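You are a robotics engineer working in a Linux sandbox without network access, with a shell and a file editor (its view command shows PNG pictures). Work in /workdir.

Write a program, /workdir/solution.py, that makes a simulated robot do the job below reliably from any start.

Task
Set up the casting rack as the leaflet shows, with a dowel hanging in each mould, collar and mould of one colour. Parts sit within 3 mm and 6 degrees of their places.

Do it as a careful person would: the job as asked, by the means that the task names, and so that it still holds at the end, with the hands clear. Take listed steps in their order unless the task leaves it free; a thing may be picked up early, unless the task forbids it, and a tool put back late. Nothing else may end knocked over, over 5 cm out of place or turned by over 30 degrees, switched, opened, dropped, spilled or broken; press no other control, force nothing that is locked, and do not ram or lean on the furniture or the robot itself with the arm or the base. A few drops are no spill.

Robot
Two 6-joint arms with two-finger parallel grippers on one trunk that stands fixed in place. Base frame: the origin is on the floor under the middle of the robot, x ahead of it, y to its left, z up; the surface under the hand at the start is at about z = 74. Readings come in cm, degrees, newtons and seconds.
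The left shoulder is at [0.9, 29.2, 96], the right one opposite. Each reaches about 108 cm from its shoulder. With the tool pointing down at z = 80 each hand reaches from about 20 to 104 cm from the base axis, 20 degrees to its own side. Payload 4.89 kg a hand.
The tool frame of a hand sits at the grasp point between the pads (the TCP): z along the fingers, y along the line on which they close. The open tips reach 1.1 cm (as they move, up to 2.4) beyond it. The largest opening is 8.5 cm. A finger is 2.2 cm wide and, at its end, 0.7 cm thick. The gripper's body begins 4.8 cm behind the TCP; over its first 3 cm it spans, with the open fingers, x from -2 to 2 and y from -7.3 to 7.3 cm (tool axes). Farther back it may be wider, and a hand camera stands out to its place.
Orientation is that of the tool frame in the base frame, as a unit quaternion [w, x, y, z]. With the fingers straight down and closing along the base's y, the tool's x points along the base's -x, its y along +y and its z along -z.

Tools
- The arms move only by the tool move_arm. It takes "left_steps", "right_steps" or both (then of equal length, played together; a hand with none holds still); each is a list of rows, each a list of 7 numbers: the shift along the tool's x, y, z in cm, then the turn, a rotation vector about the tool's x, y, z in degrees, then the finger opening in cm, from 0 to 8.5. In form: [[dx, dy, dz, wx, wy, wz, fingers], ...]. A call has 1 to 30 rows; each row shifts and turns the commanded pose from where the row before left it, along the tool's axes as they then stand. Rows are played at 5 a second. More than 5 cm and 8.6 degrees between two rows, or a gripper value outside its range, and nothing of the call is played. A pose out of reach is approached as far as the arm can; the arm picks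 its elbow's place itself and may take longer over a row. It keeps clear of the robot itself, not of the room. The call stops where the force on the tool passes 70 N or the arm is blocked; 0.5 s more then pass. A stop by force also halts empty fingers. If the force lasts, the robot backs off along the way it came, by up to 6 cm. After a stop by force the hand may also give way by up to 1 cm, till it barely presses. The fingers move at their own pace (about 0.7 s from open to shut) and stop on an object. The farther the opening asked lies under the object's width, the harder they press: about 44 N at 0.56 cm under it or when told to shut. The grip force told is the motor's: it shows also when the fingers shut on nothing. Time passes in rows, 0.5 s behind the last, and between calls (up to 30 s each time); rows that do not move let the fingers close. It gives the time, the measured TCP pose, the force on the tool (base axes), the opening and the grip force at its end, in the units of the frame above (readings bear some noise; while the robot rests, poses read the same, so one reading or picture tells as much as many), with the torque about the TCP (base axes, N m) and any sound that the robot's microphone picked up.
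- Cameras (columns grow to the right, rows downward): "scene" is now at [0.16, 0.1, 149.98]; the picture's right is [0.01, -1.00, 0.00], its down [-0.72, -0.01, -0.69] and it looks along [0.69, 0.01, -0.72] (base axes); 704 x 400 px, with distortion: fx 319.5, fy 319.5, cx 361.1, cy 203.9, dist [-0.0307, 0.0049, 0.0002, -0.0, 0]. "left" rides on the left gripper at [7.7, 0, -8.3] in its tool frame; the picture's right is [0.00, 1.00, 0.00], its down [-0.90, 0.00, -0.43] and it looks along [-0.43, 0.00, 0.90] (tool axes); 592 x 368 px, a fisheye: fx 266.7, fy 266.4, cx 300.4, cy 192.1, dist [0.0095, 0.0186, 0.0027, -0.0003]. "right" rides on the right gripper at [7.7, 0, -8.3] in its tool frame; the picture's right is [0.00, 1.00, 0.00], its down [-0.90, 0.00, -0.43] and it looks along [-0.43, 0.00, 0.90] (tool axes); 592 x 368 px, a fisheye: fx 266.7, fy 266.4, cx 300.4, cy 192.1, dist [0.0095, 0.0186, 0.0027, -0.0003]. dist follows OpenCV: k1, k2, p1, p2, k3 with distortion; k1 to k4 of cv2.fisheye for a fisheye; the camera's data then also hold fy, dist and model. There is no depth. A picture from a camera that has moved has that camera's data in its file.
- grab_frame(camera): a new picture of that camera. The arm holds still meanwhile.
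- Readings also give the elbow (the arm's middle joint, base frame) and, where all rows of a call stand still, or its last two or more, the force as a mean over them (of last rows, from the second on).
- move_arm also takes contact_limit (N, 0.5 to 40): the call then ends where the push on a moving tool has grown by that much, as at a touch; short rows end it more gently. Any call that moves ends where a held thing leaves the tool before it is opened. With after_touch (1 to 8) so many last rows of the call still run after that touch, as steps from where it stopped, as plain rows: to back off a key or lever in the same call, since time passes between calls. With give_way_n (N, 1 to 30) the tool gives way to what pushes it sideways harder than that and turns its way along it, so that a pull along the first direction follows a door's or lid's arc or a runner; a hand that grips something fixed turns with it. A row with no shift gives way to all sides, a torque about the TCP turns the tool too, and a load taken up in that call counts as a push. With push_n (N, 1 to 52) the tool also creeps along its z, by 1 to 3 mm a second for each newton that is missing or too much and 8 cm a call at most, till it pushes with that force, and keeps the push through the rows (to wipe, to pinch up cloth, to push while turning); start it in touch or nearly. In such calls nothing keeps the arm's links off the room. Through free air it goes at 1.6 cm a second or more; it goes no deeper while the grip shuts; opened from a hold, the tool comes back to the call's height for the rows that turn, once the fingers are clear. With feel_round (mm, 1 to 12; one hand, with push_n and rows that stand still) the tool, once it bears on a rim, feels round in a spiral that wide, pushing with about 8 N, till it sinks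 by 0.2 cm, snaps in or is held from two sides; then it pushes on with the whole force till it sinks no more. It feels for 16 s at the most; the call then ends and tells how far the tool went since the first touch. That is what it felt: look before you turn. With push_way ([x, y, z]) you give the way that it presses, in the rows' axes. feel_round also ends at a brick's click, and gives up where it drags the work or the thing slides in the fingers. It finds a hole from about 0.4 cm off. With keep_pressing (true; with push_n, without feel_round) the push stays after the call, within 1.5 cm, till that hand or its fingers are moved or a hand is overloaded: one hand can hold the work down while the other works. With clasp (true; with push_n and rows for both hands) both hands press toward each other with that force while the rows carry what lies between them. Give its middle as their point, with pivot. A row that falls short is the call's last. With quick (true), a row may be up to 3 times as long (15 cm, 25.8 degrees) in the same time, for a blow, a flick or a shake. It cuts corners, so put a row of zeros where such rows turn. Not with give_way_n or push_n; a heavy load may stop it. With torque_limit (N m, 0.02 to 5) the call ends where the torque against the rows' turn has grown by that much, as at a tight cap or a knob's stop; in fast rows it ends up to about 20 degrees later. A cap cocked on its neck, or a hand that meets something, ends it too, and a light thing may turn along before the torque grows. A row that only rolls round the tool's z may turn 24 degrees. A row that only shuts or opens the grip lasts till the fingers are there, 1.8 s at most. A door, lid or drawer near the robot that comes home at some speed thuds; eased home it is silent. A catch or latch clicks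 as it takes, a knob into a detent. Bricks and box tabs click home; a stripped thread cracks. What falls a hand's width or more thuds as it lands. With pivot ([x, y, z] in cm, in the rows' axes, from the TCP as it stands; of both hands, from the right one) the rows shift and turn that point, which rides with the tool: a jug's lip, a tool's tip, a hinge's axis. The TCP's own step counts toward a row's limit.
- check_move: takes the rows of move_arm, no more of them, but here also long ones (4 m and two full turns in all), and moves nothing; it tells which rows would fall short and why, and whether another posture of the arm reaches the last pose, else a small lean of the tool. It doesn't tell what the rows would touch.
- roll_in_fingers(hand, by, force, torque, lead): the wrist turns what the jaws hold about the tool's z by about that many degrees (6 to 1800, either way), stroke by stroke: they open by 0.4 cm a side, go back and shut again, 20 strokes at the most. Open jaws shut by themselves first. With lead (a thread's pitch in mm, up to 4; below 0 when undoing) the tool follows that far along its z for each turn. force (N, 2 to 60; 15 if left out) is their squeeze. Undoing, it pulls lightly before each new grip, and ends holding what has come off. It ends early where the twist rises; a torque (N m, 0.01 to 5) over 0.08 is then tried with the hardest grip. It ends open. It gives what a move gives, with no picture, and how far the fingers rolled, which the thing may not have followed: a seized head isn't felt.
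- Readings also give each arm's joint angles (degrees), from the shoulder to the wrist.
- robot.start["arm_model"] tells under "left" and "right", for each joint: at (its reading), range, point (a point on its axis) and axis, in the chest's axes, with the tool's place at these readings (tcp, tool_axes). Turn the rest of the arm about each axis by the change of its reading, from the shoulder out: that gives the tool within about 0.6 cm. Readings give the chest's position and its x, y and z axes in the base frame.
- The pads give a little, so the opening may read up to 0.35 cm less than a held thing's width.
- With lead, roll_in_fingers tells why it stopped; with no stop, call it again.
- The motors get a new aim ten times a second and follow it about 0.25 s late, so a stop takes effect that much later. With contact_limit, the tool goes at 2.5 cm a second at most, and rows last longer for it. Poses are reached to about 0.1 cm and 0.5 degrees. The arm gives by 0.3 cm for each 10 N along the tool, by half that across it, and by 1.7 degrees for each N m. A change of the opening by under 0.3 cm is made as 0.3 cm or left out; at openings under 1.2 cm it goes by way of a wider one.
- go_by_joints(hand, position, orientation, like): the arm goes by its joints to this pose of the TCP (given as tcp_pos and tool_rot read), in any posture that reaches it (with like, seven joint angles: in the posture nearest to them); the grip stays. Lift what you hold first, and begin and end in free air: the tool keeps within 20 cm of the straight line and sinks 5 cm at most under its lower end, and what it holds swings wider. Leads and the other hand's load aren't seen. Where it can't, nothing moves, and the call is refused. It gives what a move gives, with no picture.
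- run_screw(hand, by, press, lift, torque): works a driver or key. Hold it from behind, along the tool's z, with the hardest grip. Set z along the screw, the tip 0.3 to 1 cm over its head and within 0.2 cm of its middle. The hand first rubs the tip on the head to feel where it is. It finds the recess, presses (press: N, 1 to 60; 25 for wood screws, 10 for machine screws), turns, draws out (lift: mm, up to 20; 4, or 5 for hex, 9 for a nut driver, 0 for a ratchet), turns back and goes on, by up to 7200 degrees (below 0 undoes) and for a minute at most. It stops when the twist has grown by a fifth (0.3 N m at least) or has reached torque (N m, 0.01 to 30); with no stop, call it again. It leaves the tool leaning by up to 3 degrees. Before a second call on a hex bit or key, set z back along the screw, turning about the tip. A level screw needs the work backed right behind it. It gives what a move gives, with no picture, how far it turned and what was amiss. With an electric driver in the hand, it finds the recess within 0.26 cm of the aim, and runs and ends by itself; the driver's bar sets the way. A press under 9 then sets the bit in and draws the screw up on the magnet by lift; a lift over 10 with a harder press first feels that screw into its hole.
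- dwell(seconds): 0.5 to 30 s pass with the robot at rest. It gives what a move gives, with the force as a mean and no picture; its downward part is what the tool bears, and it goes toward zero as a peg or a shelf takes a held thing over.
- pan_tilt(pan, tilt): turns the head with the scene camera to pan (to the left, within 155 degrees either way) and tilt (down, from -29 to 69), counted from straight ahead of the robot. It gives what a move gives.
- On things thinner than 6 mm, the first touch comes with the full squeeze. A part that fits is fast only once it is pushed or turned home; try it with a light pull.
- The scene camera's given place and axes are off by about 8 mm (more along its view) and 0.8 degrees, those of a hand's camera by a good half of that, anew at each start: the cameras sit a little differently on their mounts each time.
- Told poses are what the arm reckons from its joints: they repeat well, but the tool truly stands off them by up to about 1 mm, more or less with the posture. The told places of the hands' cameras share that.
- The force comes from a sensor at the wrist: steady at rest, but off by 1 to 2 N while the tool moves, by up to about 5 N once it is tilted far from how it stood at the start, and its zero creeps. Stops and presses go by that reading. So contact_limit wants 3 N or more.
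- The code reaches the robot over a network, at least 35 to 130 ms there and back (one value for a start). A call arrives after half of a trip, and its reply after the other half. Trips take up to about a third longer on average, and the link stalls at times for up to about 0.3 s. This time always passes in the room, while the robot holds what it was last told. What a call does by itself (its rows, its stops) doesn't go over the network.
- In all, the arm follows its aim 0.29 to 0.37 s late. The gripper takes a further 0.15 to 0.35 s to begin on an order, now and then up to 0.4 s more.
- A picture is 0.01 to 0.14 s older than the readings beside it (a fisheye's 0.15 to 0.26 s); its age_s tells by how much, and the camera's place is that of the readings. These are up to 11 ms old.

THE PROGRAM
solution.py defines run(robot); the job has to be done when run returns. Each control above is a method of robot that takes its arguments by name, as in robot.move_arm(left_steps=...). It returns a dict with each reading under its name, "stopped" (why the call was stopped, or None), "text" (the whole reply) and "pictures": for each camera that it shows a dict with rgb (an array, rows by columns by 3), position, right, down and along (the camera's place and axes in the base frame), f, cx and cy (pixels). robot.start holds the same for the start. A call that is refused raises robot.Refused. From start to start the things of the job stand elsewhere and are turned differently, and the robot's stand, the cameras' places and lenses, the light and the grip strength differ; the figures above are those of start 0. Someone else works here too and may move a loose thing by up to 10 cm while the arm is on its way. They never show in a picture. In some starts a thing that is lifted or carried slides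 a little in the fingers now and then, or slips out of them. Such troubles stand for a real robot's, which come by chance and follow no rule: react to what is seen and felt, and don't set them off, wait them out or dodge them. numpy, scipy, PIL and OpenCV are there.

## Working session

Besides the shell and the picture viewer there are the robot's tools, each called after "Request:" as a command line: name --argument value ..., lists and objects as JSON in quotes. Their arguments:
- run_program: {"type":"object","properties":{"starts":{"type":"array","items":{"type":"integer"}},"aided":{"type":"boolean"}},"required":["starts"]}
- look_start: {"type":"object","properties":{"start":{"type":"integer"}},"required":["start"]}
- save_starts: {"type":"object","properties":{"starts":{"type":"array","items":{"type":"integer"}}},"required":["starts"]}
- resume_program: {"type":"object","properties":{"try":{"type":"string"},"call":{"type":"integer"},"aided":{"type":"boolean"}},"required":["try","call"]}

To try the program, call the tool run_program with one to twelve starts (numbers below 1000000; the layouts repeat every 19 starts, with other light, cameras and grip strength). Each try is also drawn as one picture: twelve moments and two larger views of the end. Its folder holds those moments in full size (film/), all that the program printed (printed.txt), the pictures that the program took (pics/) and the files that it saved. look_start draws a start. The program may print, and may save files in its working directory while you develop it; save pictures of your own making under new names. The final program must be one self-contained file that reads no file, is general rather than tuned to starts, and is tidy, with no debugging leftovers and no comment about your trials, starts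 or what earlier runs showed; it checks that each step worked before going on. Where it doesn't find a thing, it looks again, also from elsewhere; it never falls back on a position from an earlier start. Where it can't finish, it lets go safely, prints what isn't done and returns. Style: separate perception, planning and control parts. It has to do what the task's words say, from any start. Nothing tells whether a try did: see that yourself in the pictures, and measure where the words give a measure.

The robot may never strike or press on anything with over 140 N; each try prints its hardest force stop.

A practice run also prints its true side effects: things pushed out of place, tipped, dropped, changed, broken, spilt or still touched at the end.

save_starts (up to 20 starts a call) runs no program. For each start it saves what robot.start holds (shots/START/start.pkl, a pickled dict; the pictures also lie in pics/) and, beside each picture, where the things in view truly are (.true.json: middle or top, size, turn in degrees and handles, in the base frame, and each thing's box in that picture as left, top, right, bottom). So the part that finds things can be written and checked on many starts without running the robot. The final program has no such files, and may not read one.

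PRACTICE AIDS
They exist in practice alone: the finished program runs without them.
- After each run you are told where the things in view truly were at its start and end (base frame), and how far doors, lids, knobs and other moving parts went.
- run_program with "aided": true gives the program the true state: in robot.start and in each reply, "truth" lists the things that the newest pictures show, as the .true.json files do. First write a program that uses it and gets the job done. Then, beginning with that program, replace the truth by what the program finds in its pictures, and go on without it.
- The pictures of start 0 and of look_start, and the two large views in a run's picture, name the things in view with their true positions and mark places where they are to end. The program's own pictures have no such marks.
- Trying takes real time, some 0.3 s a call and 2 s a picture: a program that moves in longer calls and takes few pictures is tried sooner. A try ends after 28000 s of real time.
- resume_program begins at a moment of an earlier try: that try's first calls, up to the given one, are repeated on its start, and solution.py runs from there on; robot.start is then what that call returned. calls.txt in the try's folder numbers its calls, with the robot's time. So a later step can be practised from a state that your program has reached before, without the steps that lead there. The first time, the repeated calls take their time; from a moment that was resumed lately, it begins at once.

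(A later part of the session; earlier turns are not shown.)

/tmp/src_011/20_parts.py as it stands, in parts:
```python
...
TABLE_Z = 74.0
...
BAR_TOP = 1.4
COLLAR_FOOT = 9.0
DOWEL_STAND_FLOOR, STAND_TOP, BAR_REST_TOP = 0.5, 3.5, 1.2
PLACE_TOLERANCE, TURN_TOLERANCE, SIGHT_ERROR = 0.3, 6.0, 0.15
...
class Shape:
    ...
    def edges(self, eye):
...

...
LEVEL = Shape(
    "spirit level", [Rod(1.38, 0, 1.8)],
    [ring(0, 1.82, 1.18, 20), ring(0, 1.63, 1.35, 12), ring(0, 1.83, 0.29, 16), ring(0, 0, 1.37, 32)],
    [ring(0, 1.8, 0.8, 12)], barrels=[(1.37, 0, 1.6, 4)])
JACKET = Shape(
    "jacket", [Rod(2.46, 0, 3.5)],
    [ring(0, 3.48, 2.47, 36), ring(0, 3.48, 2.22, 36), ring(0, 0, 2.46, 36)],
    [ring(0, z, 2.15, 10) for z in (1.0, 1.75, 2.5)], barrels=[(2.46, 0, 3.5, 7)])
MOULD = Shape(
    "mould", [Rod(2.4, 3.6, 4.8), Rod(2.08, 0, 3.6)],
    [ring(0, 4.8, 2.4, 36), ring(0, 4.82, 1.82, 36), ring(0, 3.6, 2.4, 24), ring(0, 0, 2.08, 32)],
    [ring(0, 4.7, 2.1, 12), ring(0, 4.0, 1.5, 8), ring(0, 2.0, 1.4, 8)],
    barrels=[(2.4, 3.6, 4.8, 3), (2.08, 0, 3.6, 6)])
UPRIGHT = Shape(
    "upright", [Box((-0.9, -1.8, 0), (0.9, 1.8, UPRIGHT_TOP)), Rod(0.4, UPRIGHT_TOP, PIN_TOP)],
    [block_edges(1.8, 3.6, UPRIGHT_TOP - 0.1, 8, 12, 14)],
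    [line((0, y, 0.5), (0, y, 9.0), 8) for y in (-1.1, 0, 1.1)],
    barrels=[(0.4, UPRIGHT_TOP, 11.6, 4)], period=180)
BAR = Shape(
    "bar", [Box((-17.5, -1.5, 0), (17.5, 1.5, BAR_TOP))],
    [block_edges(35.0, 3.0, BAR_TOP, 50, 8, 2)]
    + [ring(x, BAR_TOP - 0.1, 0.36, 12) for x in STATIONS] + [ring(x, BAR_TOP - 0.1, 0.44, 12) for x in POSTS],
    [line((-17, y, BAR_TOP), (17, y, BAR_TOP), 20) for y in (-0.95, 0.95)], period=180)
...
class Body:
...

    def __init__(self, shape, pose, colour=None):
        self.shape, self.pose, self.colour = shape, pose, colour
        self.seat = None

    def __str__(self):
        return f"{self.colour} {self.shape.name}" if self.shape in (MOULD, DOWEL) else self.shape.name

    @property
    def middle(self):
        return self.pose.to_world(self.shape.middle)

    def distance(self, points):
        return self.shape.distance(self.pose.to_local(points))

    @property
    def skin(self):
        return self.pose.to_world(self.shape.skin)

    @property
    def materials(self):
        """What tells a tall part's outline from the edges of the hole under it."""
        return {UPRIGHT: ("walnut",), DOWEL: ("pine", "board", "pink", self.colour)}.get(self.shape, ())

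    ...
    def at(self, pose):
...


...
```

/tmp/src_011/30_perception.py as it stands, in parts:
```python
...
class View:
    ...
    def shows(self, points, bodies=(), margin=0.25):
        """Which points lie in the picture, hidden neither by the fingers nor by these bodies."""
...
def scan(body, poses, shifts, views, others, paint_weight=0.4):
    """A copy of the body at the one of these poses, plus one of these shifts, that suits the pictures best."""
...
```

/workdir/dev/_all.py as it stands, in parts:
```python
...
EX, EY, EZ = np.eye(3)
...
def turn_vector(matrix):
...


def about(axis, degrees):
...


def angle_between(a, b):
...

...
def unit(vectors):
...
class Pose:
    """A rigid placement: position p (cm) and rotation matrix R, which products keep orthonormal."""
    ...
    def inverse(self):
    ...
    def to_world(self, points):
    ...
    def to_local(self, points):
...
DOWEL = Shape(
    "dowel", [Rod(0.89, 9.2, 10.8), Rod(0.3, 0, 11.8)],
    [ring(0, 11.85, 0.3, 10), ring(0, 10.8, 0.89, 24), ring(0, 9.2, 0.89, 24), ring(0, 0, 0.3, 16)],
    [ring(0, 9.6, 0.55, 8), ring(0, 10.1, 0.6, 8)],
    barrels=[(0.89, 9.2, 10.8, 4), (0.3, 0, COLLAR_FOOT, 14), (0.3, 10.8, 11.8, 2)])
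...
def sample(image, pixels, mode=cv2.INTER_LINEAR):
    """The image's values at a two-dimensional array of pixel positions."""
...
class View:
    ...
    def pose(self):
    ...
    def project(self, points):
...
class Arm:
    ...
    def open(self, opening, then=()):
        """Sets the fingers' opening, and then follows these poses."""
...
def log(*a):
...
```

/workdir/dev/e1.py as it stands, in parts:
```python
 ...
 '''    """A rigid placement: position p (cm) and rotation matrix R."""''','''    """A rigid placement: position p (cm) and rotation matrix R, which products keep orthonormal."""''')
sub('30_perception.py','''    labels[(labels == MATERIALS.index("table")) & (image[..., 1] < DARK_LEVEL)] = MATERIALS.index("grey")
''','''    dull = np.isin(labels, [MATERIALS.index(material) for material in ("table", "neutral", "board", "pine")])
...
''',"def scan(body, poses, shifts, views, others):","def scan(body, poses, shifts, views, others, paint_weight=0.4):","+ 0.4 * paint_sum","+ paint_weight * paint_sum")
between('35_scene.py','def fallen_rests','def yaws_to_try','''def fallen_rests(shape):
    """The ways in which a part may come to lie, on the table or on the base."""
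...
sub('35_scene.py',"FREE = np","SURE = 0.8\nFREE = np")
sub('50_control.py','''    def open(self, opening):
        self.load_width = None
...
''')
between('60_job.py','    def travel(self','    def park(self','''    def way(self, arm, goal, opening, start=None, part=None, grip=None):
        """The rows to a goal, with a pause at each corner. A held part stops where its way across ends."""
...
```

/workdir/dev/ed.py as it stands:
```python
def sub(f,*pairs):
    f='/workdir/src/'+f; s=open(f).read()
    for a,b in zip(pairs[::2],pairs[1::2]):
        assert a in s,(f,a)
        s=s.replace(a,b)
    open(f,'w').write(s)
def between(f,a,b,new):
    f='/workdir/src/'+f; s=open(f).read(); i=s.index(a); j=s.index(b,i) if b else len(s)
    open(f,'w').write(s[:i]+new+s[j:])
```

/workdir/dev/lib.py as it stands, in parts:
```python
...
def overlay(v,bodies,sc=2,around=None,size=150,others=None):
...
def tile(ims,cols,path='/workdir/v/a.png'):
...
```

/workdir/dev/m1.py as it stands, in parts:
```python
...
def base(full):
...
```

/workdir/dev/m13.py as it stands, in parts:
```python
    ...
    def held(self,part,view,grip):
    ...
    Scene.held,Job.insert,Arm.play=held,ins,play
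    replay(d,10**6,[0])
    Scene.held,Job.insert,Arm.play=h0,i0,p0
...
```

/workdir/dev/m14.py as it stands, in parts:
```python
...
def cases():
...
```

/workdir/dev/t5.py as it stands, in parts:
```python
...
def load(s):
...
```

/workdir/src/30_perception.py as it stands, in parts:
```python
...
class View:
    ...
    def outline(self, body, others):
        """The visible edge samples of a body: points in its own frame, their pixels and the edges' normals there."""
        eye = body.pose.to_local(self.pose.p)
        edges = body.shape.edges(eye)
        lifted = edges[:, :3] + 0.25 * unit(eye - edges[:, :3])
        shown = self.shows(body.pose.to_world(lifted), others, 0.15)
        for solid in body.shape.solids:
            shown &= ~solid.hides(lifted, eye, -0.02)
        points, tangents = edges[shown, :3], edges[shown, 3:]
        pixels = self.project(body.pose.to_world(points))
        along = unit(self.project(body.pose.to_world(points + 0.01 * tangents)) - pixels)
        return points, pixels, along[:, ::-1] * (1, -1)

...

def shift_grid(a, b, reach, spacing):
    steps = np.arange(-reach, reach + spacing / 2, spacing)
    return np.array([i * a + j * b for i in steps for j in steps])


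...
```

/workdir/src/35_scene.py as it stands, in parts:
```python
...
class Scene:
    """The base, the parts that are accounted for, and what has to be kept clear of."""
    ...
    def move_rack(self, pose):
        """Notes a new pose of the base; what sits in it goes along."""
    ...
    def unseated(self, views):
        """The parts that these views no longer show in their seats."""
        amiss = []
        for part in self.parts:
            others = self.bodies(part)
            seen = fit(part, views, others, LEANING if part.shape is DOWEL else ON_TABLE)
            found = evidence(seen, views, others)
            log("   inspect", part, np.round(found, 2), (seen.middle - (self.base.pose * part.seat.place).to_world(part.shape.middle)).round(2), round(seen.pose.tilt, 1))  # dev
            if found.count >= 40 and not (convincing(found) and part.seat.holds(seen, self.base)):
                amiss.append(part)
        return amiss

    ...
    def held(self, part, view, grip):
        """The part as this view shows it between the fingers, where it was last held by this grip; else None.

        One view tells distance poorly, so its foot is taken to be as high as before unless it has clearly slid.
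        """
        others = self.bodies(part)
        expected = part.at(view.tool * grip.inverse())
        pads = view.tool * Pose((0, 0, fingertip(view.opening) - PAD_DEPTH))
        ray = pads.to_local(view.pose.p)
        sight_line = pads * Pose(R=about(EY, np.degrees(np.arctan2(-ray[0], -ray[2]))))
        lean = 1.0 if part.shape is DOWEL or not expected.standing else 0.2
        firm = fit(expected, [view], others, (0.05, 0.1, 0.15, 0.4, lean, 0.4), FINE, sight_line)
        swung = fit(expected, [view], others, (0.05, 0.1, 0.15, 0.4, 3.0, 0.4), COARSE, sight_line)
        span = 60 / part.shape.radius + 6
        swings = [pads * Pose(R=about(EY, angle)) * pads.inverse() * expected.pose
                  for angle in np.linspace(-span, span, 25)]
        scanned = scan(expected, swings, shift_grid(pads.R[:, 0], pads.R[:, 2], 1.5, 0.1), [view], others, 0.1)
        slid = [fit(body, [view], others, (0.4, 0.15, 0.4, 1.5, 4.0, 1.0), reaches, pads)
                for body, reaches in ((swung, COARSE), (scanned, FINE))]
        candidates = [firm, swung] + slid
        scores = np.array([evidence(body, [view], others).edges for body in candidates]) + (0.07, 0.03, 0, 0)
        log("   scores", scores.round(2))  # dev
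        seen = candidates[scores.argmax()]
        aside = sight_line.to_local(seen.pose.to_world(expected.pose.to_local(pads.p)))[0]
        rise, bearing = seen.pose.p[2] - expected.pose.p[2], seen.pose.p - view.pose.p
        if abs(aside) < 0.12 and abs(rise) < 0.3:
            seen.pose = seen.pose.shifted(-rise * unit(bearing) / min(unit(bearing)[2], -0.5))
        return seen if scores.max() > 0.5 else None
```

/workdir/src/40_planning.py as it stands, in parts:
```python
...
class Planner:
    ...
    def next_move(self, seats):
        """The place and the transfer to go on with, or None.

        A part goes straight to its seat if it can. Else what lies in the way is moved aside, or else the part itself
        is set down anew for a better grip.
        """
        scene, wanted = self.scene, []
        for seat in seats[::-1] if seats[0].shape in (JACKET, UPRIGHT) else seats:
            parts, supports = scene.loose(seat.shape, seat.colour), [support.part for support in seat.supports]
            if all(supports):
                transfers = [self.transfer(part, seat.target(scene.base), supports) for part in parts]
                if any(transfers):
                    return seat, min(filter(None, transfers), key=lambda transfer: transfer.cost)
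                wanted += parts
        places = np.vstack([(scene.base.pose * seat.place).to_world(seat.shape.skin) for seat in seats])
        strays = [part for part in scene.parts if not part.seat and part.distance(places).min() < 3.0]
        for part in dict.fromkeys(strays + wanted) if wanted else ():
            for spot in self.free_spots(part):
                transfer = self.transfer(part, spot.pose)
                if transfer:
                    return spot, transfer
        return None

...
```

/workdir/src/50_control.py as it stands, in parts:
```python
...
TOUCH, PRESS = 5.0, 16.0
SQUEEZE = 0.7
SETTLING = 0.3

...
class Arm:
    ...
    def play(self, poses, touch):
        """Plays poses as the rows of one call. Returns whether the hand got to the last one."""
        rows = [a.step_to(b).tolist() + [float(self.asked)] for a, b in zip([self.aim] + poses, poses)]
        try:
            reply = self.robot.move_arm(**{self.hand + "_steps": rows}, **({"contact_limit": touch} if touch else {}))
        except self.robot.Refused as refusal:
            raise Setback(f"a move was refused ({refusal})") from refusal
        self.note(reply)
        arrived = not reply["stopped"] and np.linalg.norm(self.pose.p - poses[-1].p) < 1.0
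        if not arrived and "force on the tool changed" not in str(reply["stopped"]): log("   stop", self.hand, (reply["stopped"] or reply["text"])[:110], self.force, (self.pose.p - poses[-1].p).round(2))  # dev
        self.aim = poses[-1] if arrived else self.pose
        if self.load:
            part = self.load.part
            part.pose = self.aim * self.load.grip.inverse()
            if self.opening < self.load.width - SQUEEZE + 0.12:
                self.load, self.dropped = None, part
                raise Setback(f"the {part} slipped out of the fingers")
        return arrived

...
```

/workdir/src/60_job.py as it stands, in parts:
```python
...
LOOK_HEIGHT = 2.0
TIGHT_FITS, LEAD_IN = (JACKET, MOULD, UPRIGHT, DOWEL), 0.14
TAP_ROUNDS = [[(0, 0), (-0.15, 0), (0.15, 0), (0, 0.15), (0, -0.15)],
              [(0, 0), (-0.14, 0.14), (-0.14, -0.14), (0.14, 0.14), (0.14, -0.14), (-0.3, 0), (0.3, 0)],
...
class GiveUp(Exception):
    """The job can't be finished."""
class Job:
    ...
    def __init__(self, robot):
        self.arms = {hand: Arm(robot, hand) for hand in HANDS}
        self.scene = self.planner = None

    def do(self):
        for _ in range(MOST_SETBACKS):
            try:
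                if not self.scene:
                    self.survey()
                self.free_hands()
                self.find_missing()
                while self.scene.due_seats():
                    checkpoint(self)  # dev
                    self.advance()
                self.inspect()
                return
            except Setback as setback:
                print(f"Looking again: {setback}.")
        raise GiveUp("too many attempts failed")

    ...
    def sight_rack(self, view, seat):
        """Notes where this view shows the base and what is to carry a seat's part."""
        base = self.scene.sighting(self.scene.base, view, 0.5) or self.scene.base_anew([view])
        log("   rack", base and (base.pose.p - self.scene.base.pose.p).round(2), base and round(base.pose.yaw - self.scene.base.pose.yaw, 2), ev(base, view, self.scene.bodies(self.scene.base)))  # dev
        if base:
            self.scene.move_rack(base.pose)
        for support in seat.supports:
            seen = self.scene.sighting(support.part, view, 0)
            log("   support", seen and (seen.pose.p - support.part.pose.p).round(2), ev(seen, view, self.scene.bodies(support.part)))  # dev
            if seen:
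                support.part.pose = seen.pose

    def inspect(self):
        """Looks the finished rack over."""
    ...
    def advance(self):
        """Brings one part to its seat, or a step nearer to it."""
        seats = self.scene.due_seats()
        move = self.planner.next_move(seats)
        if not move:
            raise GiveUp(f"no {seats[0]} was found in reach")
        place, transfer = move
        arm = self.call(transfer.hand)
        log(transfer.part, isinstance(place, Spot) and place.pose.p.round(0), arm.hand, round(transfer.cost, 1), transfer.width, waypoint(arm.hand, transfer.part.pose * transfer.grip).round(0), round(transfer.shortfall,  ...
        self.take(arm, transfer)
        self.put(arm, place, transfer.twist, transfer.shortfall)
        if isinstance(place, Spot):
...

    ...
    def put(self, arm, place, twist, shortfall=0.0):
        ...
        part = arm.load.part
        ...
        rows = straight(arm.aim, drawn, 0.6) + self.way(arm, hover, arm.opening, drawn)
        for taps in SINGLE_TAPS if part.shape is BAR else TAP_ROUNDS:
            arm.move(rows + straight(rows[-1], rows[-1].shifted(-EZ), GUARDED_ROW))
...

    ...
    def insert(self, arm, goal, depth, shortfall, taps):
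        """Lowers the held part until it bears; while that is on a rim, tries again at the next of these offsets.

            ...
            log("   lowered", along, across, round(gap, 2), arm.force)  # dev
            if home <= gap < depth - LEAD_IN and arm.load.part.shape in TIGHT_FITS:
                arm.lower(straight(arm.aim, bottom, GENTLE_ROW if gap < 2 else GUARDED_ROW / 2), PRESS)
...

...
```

View /workdir/v/a.png

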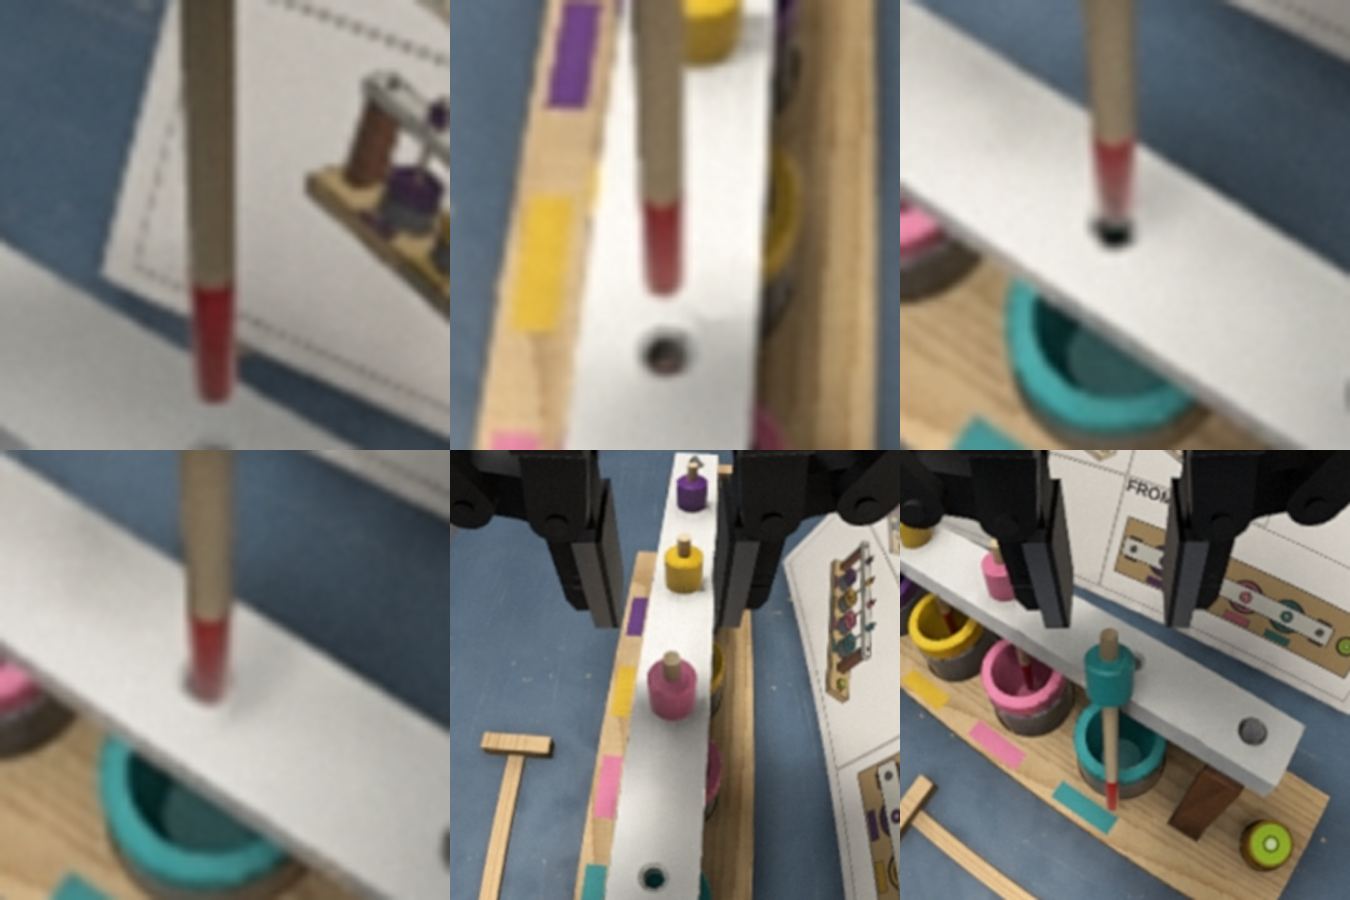

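```bash
cd /workdir; cp -r src /tmp/src_012; cp dev/held.pkl dev/held_a.pkl; sed -i 's/replay(d,10\*\*6,\[0\])/replay(d,215 if "22" in d else 10**6,[0])/' dev/m13.py; SRC=/tmp/src_012 python3 dev/m13.py runs/012_start21 runs/012_start22 runs/012_start23; python3 - <<'E'
import pickle
a=pickle.load(open('/workdir/dev/held_a.pkl','rb'))+pickle.load(open('/workdir/dev/held.pkl','rb')); pickle.dump(a,open('/workdir/dev/held.pkl','wb'))
import numpy as np
for d in ('010_start5','011_start1','012_start21','012_start22','012_start23'):
    s,calls=pickle.load(open(f'/workdir/runs/{d}/calls.pkl','rb'))
    f=[(r['right_grip_width'],r['right_finger_force']) for n,k,r in calls if n=='move_arm' and r['right_finger_force']>5]
    print(d,sorted({(round(a,0),round(b)) for a,b in f}))
E
cat > dev/m16.py <<'E'
from m14 import *
lib.log=lambda *a:None
zs=np.arange(-1.5,5,.02); rows=[]
for c,part,others,grip,view,r in cases():
    if part.shape is not DOWEL: continue
    eye=r.pose.to_local(view.pose.p); near=.3*unit(eye*(1,1,0))
    px=view.project(r.pose.to_world(near+zs[:,None]*EZ)); rgb=sample(view.image,px[None])[0]
    red=(rgb[:,0]-rgb[:,1])/(rgb[:,0]+10); d=np.gradient(ndimage.gaussian_filter1d(red,3))
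    k=d.argmin(); k2=d.argmax(); ang=angle_between(eye,EZ)
    print(c['run'][5:],c['n'],np.array(c['gaps'][:2]),'top %.2f tip %.2f'%(zs[k],zs[k2]),'ang %.0f'%ang,'red %.2f %.2f'%(red[max(k-30,0)],red[min(k+30,len(zs)-1)]),rgb[max(k-30,0)].round())
E
python3 dev/m16.py
```

```text
Looking again: the jacket isn't where it was.
Looking again: the jacket no longer shows in its place.
end 230 GiveUp('no jacket was found in reach')
end 215 End()
50
010_start5 [(2.0, 26), (2.0, 27), (3.0, 26), (5.0, 26), (5.0, 30), (5.0, 31)]
011_start1 [(2.0, 41), (2.0, 42), (3.0, 40), (5.0, 40), (5.0, 41)]
012_start21 [(2.0, 26), (2.0, 27), (3.0, 26), (3.0, 27), (3.0, 34), (3.0, 35), (5.0, 34), (5.0, 35), (5.0, 38)]
012_start22 [(2.0, 23), (2.0, 24), (3.0, 23), (3.0, 24), (5.0, 23), (5.0, 24)]
012_start23 [(2.0, 24), (2.0, 25), (3.0, 23), (3.0, 24), (3.0, 33), (5.0, 29), (5.0, 30), (5.0, 33), (5.0, 34)]
010_start5 213 [0.34 0.04] top 2.92 tip 0.04 ang 39 red 0.64 0.03 [88. 25. 29.]
010_start5 225 [0.45 0.05] top 2.94 tip 0.08 ang 34 red 0.61 0.09 [84. 27. 31.]
010_start5 236 [0.25 0.04] top 2.88 tip 0.06 ang 29 red 0.56 0.06 [87. 33. 36.]
010_start5 247 [0.29 0.03] top 2.92 tip 0.04 ang 24 red 0.51 0.07 [103.  45.  47.]
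011_start1 168 [0.2 0. ] top 2.90 tip 0.08 ang 32 red 0.60 0.08 [98. 33. 36.]
011_start1 180 [0.35 0.01] top 2.90 tip 0.10 ang 29 red 0.60 0.10 [104.  36.  39.]
011_start1 191 [ 0.07 -0.01] top 2.88 tip 0.12 ang 33 red 0.59 0.06 [94. 32. 36.]
011_start1 202 [0.37 0.03] top 2.86 tip 0.04 ang 28 red 0.51 0.08 [104.  46.  48.]
012_start21 179 [ 0.23 -0.08] top 2.88 tip 0.02 ang 32 red 0.62 0.05 [100.  32.  36.]
012_start21 192 [ 0.23 -0.05] top 2.88 tip 0.02 ang 27 red 0.56 0.07 [93. 35. 37.]
012_start21 204 [0.26 0.05] top 2.82 tip 0.04 ang 21 red 0.45 0.08 [105.  53.  55.]
012_start21 215 [0.31 0.  ] top 2.76 tip -0.34 ang 22 red 0.45 0.07 [106.  53.  55.]
012_start22 164 [0.13 0.  ] top 2.92 tip 0.08 ang 31 red 0.61 0.08 [98. 32. 35.]
012_start22 176 [ 0.18 -0.01] top 2.92 tip 0.10 ang 26 red 0.52 0.10 [102.  44.  45.]
012_start22 187 [ 0.2  -0.02] top 2.88 tip 0.12 ang 26 red 0.54 0.09 [101.  42.  44.]
012_start22 198 [8.96 8.95] top 2.46 tip -1.26 ang 21 red 0.47 0.07 [112.  54.  57.]
012_start22 205 [8.92 8.9 ] top 1.78 tip -1.40 ang 22 red 0.54 0.07 [116.  48.  48.]
012_start23 165 [0.19 0.  ] top 2.84 tip 0.06 ang 31 red 0.62 0.06 [90. 28. 33.]
012_start23 177 [ 0.25 -0.02] top 2.90 tip 0.10 ang 26 red 0.53 0.09 [98. 40. 45.]
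012_start23 188 [ 0.32 -0.01] top 2.88 tip 0.02 ang 22 red 0.55 0.07 [109.  43.  47.]
012_start23 199 [ 0.37 -0.  ] top 2.94 tip 0.06 ang 22 red 0.44 0.07 [107.  55.  58.]
```

```bash
cd /workdir; python3 - <<'E'
import pickle
import numpy as np
for d in ('010_start5','011_start1','012_start21','012_start23'):
    s,calls=pickle.load(open(f'/workdir/runs/{d}/calls.pkl','rb')); out=[]; last=None
    for i,(n,k,r) in enumerate(calls):
        if n!='move_arm': continue
        h='left' if 'left_steps' in k else 'right'
        f=r[h+'_finger_force']
        if f>5:
            if last is None: out.append([h[0],round(k[h+'_steps'][-1][6],2),r[h+'_grip_width'],[]])
            out[-1][3].append(round(f)); last=1
        else: last=None
    print(d,' '.join(f"{a}{b}/{c}:{e[0]}-{e[-1]}" for a,b,c,e in out))
E
```

```text
010_start5 r2.1/2.79:26-26 l4.25/5.0:26-26 l4.25/4.91:26-26 l4.25/4.96:26-26 l4.25/5.04:34-33 l4.1/4.83:26-26 r4.1/4.83:31-30 l4.1/4.87:34-34 r4.1/4.81:26-26 l1.1/1.81:26-26 l1.1/1.81:26-26 l1.1/1.81:26-26 l2.3/3.0:26-27 r1.08/1.81:26-26 r1.08/1.81:27-26 r1.08/1.76:26-26 r1.08/1.81:26-26
011_start1 r2.1/2.8:40-40 l4.25/5.0:41-41 l4.25/4.96:41-41 l4.25/5.0:41-41 l4.25/4.92:41-40 r4.1/4.88:41-41 r4.1/4.76:41-40 l4.1/4.88:41-41 l4.1/4.8:40-41 l1.1/1.8:42-42 l1.1/1.8:42-42 l2.3/3.0:41-41 r1.08/1.76:42-42 r1.08/1.76:42-42 r1.08/1.8:42-42 r1.08/1.76:41-42
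012_start21 r2.1/2.75:26-26 l4.25/4.96:30-30 l4.25/4.96:30-30 l4.25/4.99:35-34 l4.25/4.93:26-27 l4.1/4.86:35-34 r4.1/4.86:38-38 r4.1/4.83:35-34 l4.1/4.86:39-38 l1.1/1.79:30-30 l1.1/1.79:30-30 r2.3/3.01:34-35 r1.08/1.79:26-26 r1.08/1.79:27-26 r1.08/1.79:26-26 r1.08/1.76:26-26
012_start23 r2.1/2.79:23-24 l4.25/4.91:26-27 l4.25/5.0:30-30 l4.25/5.0:30-30 l4.25/5.0:30-29 l4.1/4.87:33-33 r4.1/4.87:33-33 r4.1/4.87:33-34 r4.1/4.83:30-29 l1.1/1.81:29-29 l1.1/1.81:28-29 r2.3/3.0:33-33 r1.08/1.76:25-24 r1.08/1.76:25-25 r1.08/1.76:24-24 r1.08/1.76:25-24
```

```bash
cd /workdir; python3 - <<'E'
import sys; sys.path.insert(0,'dev')
from ed import *
sub('20_parts.py','COLLAR_FOOT = 9.0\n','COLLAR_FOOT, BAND_TOP = 9.0, 2.9\n',
'''    @property
    def standing(self):''','''    @property
    def hidden_below(self):
        """How far up a dowel that stands as in its stand can't be seen."""
        in_stand = self.shape is DOWEL and self.standing and self.pose.p[2] < TABLE_Z + DOWEL_STAND_FLOOR + 0.3
        return STAND_TOP - DOWEL_STAND_FLOOR + 0.5 if in_stand else -np.inf

    @property
    def standing(self):''')
sub('30_perception.py','''        shown = self.shows(body.pose.to_world(lifted), others, 0.15)
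''','''        shown = self.shows(body.pose.to_world(lifted), others, 0.15) & (edges[:, 2] > body.hidden_below)
''',
'''def shift_grid(a, b''','''def swings(body, pivot, angles):
    """The body's poses when it is swung about the pivot's y by each of these angles."""
    return [pivot * Pose(R=about(EY, angle)) * pivot.inverse() * body.pose for angle in angles]


def swung_to_band(dowel, view, pivot):
    """The dowel, swung so that the top of its red band lies where the view shows it; its flanks can't tell that."""
    facing = 0.3 * unit(dowel.pose.to_local(view.pose.p) * (1, 1, 0))
    heights = np.arange(-1.85, 1.9, 0.1)
    poses = swings(dowel, pivot, np.arange(-30, 30, 0.1))
    points = np.array([pose.to_world(facing + (BAND_TOP + heights[:, None]) * EZ) for pose in poses])
    red, green, _ = sample(view.image, view.project(points)).transpose(2, 0, 1)
    contrast = -2 * ((red - green) / (red + 10) * np.sign(heights)).mean(1)
    best = contrast.argmax()
    log("   band", round(best / 10 - 30, 1), round(contrast[best], 2))  # dev
    shown = view.shows(points[best]).all() and angle_between(view.pose.p - points[best, 0], poses[best].R[:, 2]) > 12
    return dowel.at(poses[best]) if shown and contrast[best] > 0.2 else dowel


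def shift_grid(a, b''')
between('35_scene.py','        span = 60 /','        slid = [fit','''        span = 60 / part.shape.radius + 6
        scanned = scan(expected, swings(expected, pads, np.linspace(-span, span, 25)),
                       shift_grid(pads.R[:, 0], pads.R[:, 2], 1.5, 0.1), [view], others, 0.1)
''')
sub('35_scene.py','''        ray = pads.to_local(view.pose.p)
''','''        if part.shape is DOWEL:
            expected = swung_to_band(expected, view, pads)
        ray = pads.to_local(view.pose.p)
''','''        return seen if scores.max() > 0.5 else None
''','''        if part.shape is DOWEL:
            seen = swung_to_band(seen, view, pads)
        return seen if scores.max() > 0.5 else None
''','''        """The parts that these views no longer show in their seats."""
        amiss = []
        for part in self.parts:
''','''        """The parts that these views no longer show in their seats. A jacket is told by the mould that hides it."""
        amiss = []
        for part in [part for part in self.parts if part.shape is not JACKET]:
''')
sub('50_control.py','SQUEEZE = 0.7\n','SQUEEZE = 1.2\n','self.load.width - SQUEEZE + 0.12','self.load.width - SQUEEZE / 2')
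sub('60_job.py','TIGHT_FITS, LEAD_IN = (JACKET, MOULD, UPRIGHT, DOWEL), 0.14\n','ENTERED = {LEVEL: 0.14, JACKET: 0.14, MOULD: 0.14, UPRIGHT: 0.14, DOWEL: 0.5, BAR: np.inf}\n',
'if home <= gap < depth - LEAD_IN and arm.load.part.shape in TIGHT_FITS:','if home <= gap < depth - ENTERED[arm.load.part.shape]:',
'SINGLE_TAPS if part.shape is BAR else','SINGLE_TAPS if part.shape in (BAR, DOWEL) else',
'''        self.scene = self.planner = None
''','''        self.scene = self.planner = None
        self.inspected = False
''',
'''                self.inspect()
                return
''','''                if not self.inspected:
                    self.inspect()
                return
''',
'''        self.scene.move_rack(base.pose)
        amiss = self.scene.unseated(views)
''','''        self.scene.move_rack(base.pose)
        amiss, self.inspected = self.scene.unseated(views), True
''',
'''            raise GiveUp(f"no {seats[0]} was found in reach")
        place, transfer = move
''','''            raise GiveUp(f"no way was found to bring the {seats[0]} to its place")
        place, transfer = move
        self.inspected = False
''')
sub('40_planning.py','''        is set down anew for a better grip.
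        """
        scene, wanted = self.scene, []
''','''        is set down anew for a better grip. Nothing is fetched from under the bar or the dowels.
        """
        scene, wanted = self.scene, []
        if seats[0].shape not in (LEVEL, DOWEL) and any(part.seat for part in scene.parts if part.shape in (BAR, DOWEL)):
            return None
''')
E
cat > dev/m17.py <<'E'
from m14 import *
for c,part,others,grip,view,r in cases():
    if part.shape is not DOWEL: continue
    L=[]; lib.log=lambda *a:L.append(a[1:])
    sc=Scene.__new__(Scene); sc.bodies=lambda *a:others
    t=time.time(); n=sc.held(part,view,grip); d=(n.pose.p-r.pose.p)@view.tool.R
    print(c['run'][5:],c['n'],np.array(c['gaps'][:2]),d.round(2),[np.round(x,2).tolist() for x in L],round(time.time()-t,2))
E
python3 dev/m17.py
```

```text
010_start5 213 [0.34 0.04] [-0.07 -0.01  0.03] [[-0.3, 0.49], [[0.97, 0.93, 0.9, 0.89]], [-0.5, 0.56]] 0.3
010_start5 225 [0.45 0.05] [-0.05  0.    0.02] [[-1.0, 0.46], [[0.95, 0.91, 0.88, 0.89]], [-0.3, 0.46]] 0.28
010_start5 236 [0.25 0.04] [-0.06  0.04  0.01] [[-2.2, 0.32], [[0.96, 0.92, 0.87, 0.78]], [-0.3, 0.43]] 0.28
010_start5 247 [0.29 0.03] [-0.    0.02  0.  ] [[-29.7, 0.94], [[0.92, 0.88, 0.87, 0.8]], [-29.7, 0.94]] 0.27
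011_start1 168 [0.2 0. ] [-0.06  0.    0.  ] [[-1.9, 0.45], [[0.98, 0.94, 0.91, 0.91]], [-0.3, 0.45]] 0.29
011_start1 180 [0.35 0.01] [-0.13  0.    0.03] [[-0.1, 0.41], [[0.95, 0.9, 0.87, 0.85]], [-0.7, 0.41]] 0.29
011_start1 191 [ 0.07 -0.01] [-0.07 -0.01  0.02] [[-2.9, 0.45], [[0.94, 0.9, 0.87, 0.89]], [-0.4, 0.45]] 0.3
011_start1 202 [0.37 0.03] [-0.09  0.01 -0.02] [[0.1, 0.35], [[0.9, 0.86, 0.83, 0.82]], [-0.6, 0.35]] 0.29
012_start21 179 [ 0.23 -0.08] [-0.04 -0.    0.01] [[-0.9, 0.5], [[0.98, 0.94, 0.92, 0.94]], [-0.2, 0.5]] 0.3
012_start21 192 [ 0.23 -0.05] [-0.08 -0.    0.01] [[-0.3, 0.39], [[0.98, 0.94, 0.91, 0.8]], [-0.4, 0.4]] 0.3
012_start21 204 [0.26 0.05] [-0.1  -0.   -0.01] [[-1.4, 0.27], [[0.94, 0.9, 0.87, 0.92]], [-0.5, 0.3]] 0.29
012_start21 215 [0.31 0.  ] [ 0. -0. -0.] [[-25.0, 0.93], [[0.9, 0.86, 0.82, 0.81]], [-26.1, 0.93]] 0.29
012_start22 164 [0.13 0.  ] [-0.1   0.    0.03] [[-2.1, 0.47], [[1.0, 0.96, 0.93, 0.93]], [-0.5, 0.47]] 0.31
012_start22 176 [ 0.18 -0.01] [-0.16  0.    0.02] [[-2.0, 0.29], [[0.95, 0.91, 0.87, 0.78]], [-0.8, 0.35]] 0.31
012_start22 187 [ 0.2  -0.02] [-0.09  0.    0.01] [[-2.2, 0.37], [[1.0, 0.96, 0.91, 0.91]], [-0.4, 0.37]] 0.3
012_start22 198 [8.96 8.95] [ 0. -0.  0.] [[-23.5, 0.99], [[0.96, 0.92, 0.86, 0.87]], [-24.7, 0.99]] 0.29
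012_start22 205 [8.92 8.9 ] [-0.  0.  0.] [[-24.9, 1.18], [[0.87, 0.83, 0.83, 0.81]], [-25.7, 1.21]] 0.28
012_start23 165 [0.19 0.  ] [-0.05 -0.   -0.  ] [[-2.8, 0.48], [[0.98, 0.94, 0.91, 0.92]], [-0.3, 0.49]] 0.3
012_start23 177 [ 0.25 -0.02] [-0.1  -0.01  0.01] [[-2.3, 0.37], [[0.94, 0.9, 0.88, 0.88]], [-0.4, 0.37]] 0.3
012_start23 188 [ 0.32 -0.01] [-0.13 -0.   -0.01] [[-1.9, 0.4], [[0.97, 0.93, 0.9, 0.88]], [-0.6, 0.4]] 0.28
012_start23 199 [ 0.37 -0.  ] [ 0.  0. -0.] [[-26.1, 1.15], [[0.91, 0.87, 0.79, 0.86]], [-26.2, 1.16]] 0.28
```

```bash
cd /workdir; python3 - <<'E'
import sys; sys.path.insert(0,'dev')
from ed import *
sub('20_parts.py','9.0, 2.9','9.0, 3.0')
between('30_perception.py','    contrast = -2 *','def shift_grid','''    contrast = -2 * (((red - green) / (red + 10)).clip(0.05) * np.sign(heights)).mean(1)
    stretches, count = ndimage.label(contrast > 0.15)
    best = (contrast * (stretches == 1)).argmax()
    log("   band", round(best / 10 - 30, 1), round(contrast[best], 2))  # dev
    askance = angle_between(view.pose.p - points[best, 0], poses[best].R[:, 2]) > 10
    return dowel.at(poses[best]) if count and askance and view.shows(points[best]).all() else dowel


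''')
E
python3 dev/m17.py
```

```text
010_start5 213 [0.34 0.04] [ 0.05 -0.01 -0.07] [[0.5, 0.49], [[0.98, 0.93, 0.9, 0.73]], [0.3, 0.55]] 0.33
010_start5 225 [0.45 0.05] [ 0.05  0.   -0.03] [[-0.4, 0.46], [[0.95, 0.91, 0.88, 0.89]], [0.3, 0.46]] 0.31
010_start5 236 [0.25 0.04] [ 0.03  0.04 -0.01] [[-1.6, 0.31], [[0.96, 0.92, 0.87, 0.78]], [0.2, 0.43]] 0.32
010_start5 247 [0.29 0.03] [-0.06  0.02  0.01] [[-0.2, 0.35], [[0.92, 0.88, 0.87, 0.82]], [-0.3, 0.36]] 0.31
011_start1 168 [0.2 0. ] [ 0.03  0.   -0.02] [[-1.3, 0.45], [[0.98, 0.94, 0.91, 0.91]], [0.2, 0.45]] 0.33
011_start1 180 [0.35 0.01] [-0.03  0.    0.01] [[0.4, 0.41], [[0.95, 0.9, 0.87, 0.87]], [-0.2, 0.41]] 0.34
011_start1 191 [ 0.07 -0.01] [ 0.02 -0.01 -0.01] [[-2.3, 0.45], [[0.94, 0.9, 0.87, 0.89]], [0.1, 0.45]] 0.33
011_start1 202 [0.37 0.03] [-0.02  0.01 -0.03] [[0.6, 0.35], [[0.9, 0.86, 0.83, 0.83]], [-0.2, 0.35]] 0.32
012_start21 179 [ 0.23 -0.08] [ 0.05 -0.   -0.02] [[-0.4, 0.5], [[0.98, 0.94, 0.94, 0.94]], [0.3, 0.5]] 0.32
012_start21 192 [ 0.23 -0.05] [ 0. -0. -0.] [[0.2, 0.39], [[0.98, 0.94, 0.91, 0.8]], [0.0, 0.4]] 0.34
012_start21 204 [0.26 0.05] [-0.06 -0.   -0.  ] [[-1.1, 0.27], [[0.94, 0.9, 0.87, 0.92]], [-0.3, 0.3]] 0.34
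012_start21 215 [0.31 0.  ] [-0.   -0.01  0.  ] [[0.7, 0.26], [[0.9, 0.86, 0.82, 0.8]], [-0.3, 0.31]] 0.3
012_start22 164 [0.13 0.  ] [-0.03  0.    0.01] [[-1.6, 0.47], [[1.0, 0.96, 0.93, 0.93]], [-0.1, 0.47]] 0.3
012_start22 176 [ 0.18 -0.01] [-0.07  0.    0.  ] [[-1.5, 0.29], [[0.95, 0.91, 0.87, 0.78]], [-0.3, 0.34]] 0.31
012_start22 187 [ 0.2  -0.02] [ 0.01  0.   -0.01] [[-1.7, 0.37], [[1.0, 0.96, 0.91, 0.93]], [0.1, 0.37]] 0.32
012_start22 198 [8.96 8.95] [ 0.19 -0.   -0.01] [[2.2, 0.3], [[0.97, 0.91, 0.86, 0.87]], [0.7, 0.3]] 0.31
012_start22 205 [8.92 8.9 ] [ 0.69  0.01 -0.04] [[4.6, 0.36], [[0.95, 0.91, 0.88, 0.87]], [0.0, 0.37]] 0.31
012_start23 165 [0.19 0.  ] [ 0.04 -0.   -0.02] [[-2.2, 0.48], [[0.98, 0.94, 0.91, 0.91]], [0.2, 0.48]] 0.31
012_start23 177 [ 0.25 -0.02] [-0.02 -0.01 -0.  ] [[-1.9, 0.37], [[0.95, 0.9, 0.88, 0.76]], [0.0, 0.37]] 0.33
012_start23 188 [ 0.32 -0.01] [-0.07 -0.   -0.01] [[-1.7, 0.39], [[0.97, 0.93, 0.9, 0.9]], [-0.3, 0.4]] 0.32
012_start23 199 [ 0.37 -0.  ] [-0.13  0.    0.  ] [[-0.6, 0.29], [[0.92, 0.87, 0.81, 0.86]], [-0.7, 0.28]] 0.31
```

```bash
cd /workdir; rm -f v/a.png; cat > dev/m18.py <<'E'
from m14 import *
lib.log=lambda *a:None
ims=[]
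for c,part,others,grip,view,r in cases():
    if (c['run'][-2:],c['n']) not in (('22',198),('22',176),('23',199),('21',215)): continue
    sc=Scene.__new__(Scene); sc.bodies=lambda *a:others
    n=sc.held(part,view,grip); bar=[b for b in others if b.shape is BAR][0]
    print(c['run'],c['n'],n.pose.p.round(2),bar.pose.p.round(2),bar.pose.to_local(n.pose.p).round(2),view.camera.error.p.round(2),np.degrees(turn_vector(view.camera.error.R)).round(2))
    ims.append(overlay(view,[n,bar],sc=5,around=n.pose.p,size=140,others=others+[n]))
tile(ims,2)
E
python3 dev/m18.py
```

```text
runs/012_start21 215 [64.98  5.16 88.19] [65.33 15.42 84.7 ] [-10.26   0.18   3.49] [-0.1  -0.35 -0.57] [-0.18 -0.15  0.12]
runs/012_start22 176 [75.3  11.61 88.16] [74.87  7.98 84.7 ] [ 3.66 -0.12  3.46] [-0.07 -0.05  0.21] [ 0.56 -0.16  0.17]
runs/012_start22 198 [73.78 -2.36 88.19] [74.82  7.92 84.7 ] [-10.33   0.17   3.49] [-0.07 -0.05  0.21] [ 0.56 -0.16  0.17]
runs/012_start23 199 [66.03  4.81 88.14] [65.39 14.92 84.7 ] [-10.13  -0.26   3.44] [ 0.17 -0.06 -0.74] [0.25 0.11 0.01]
```

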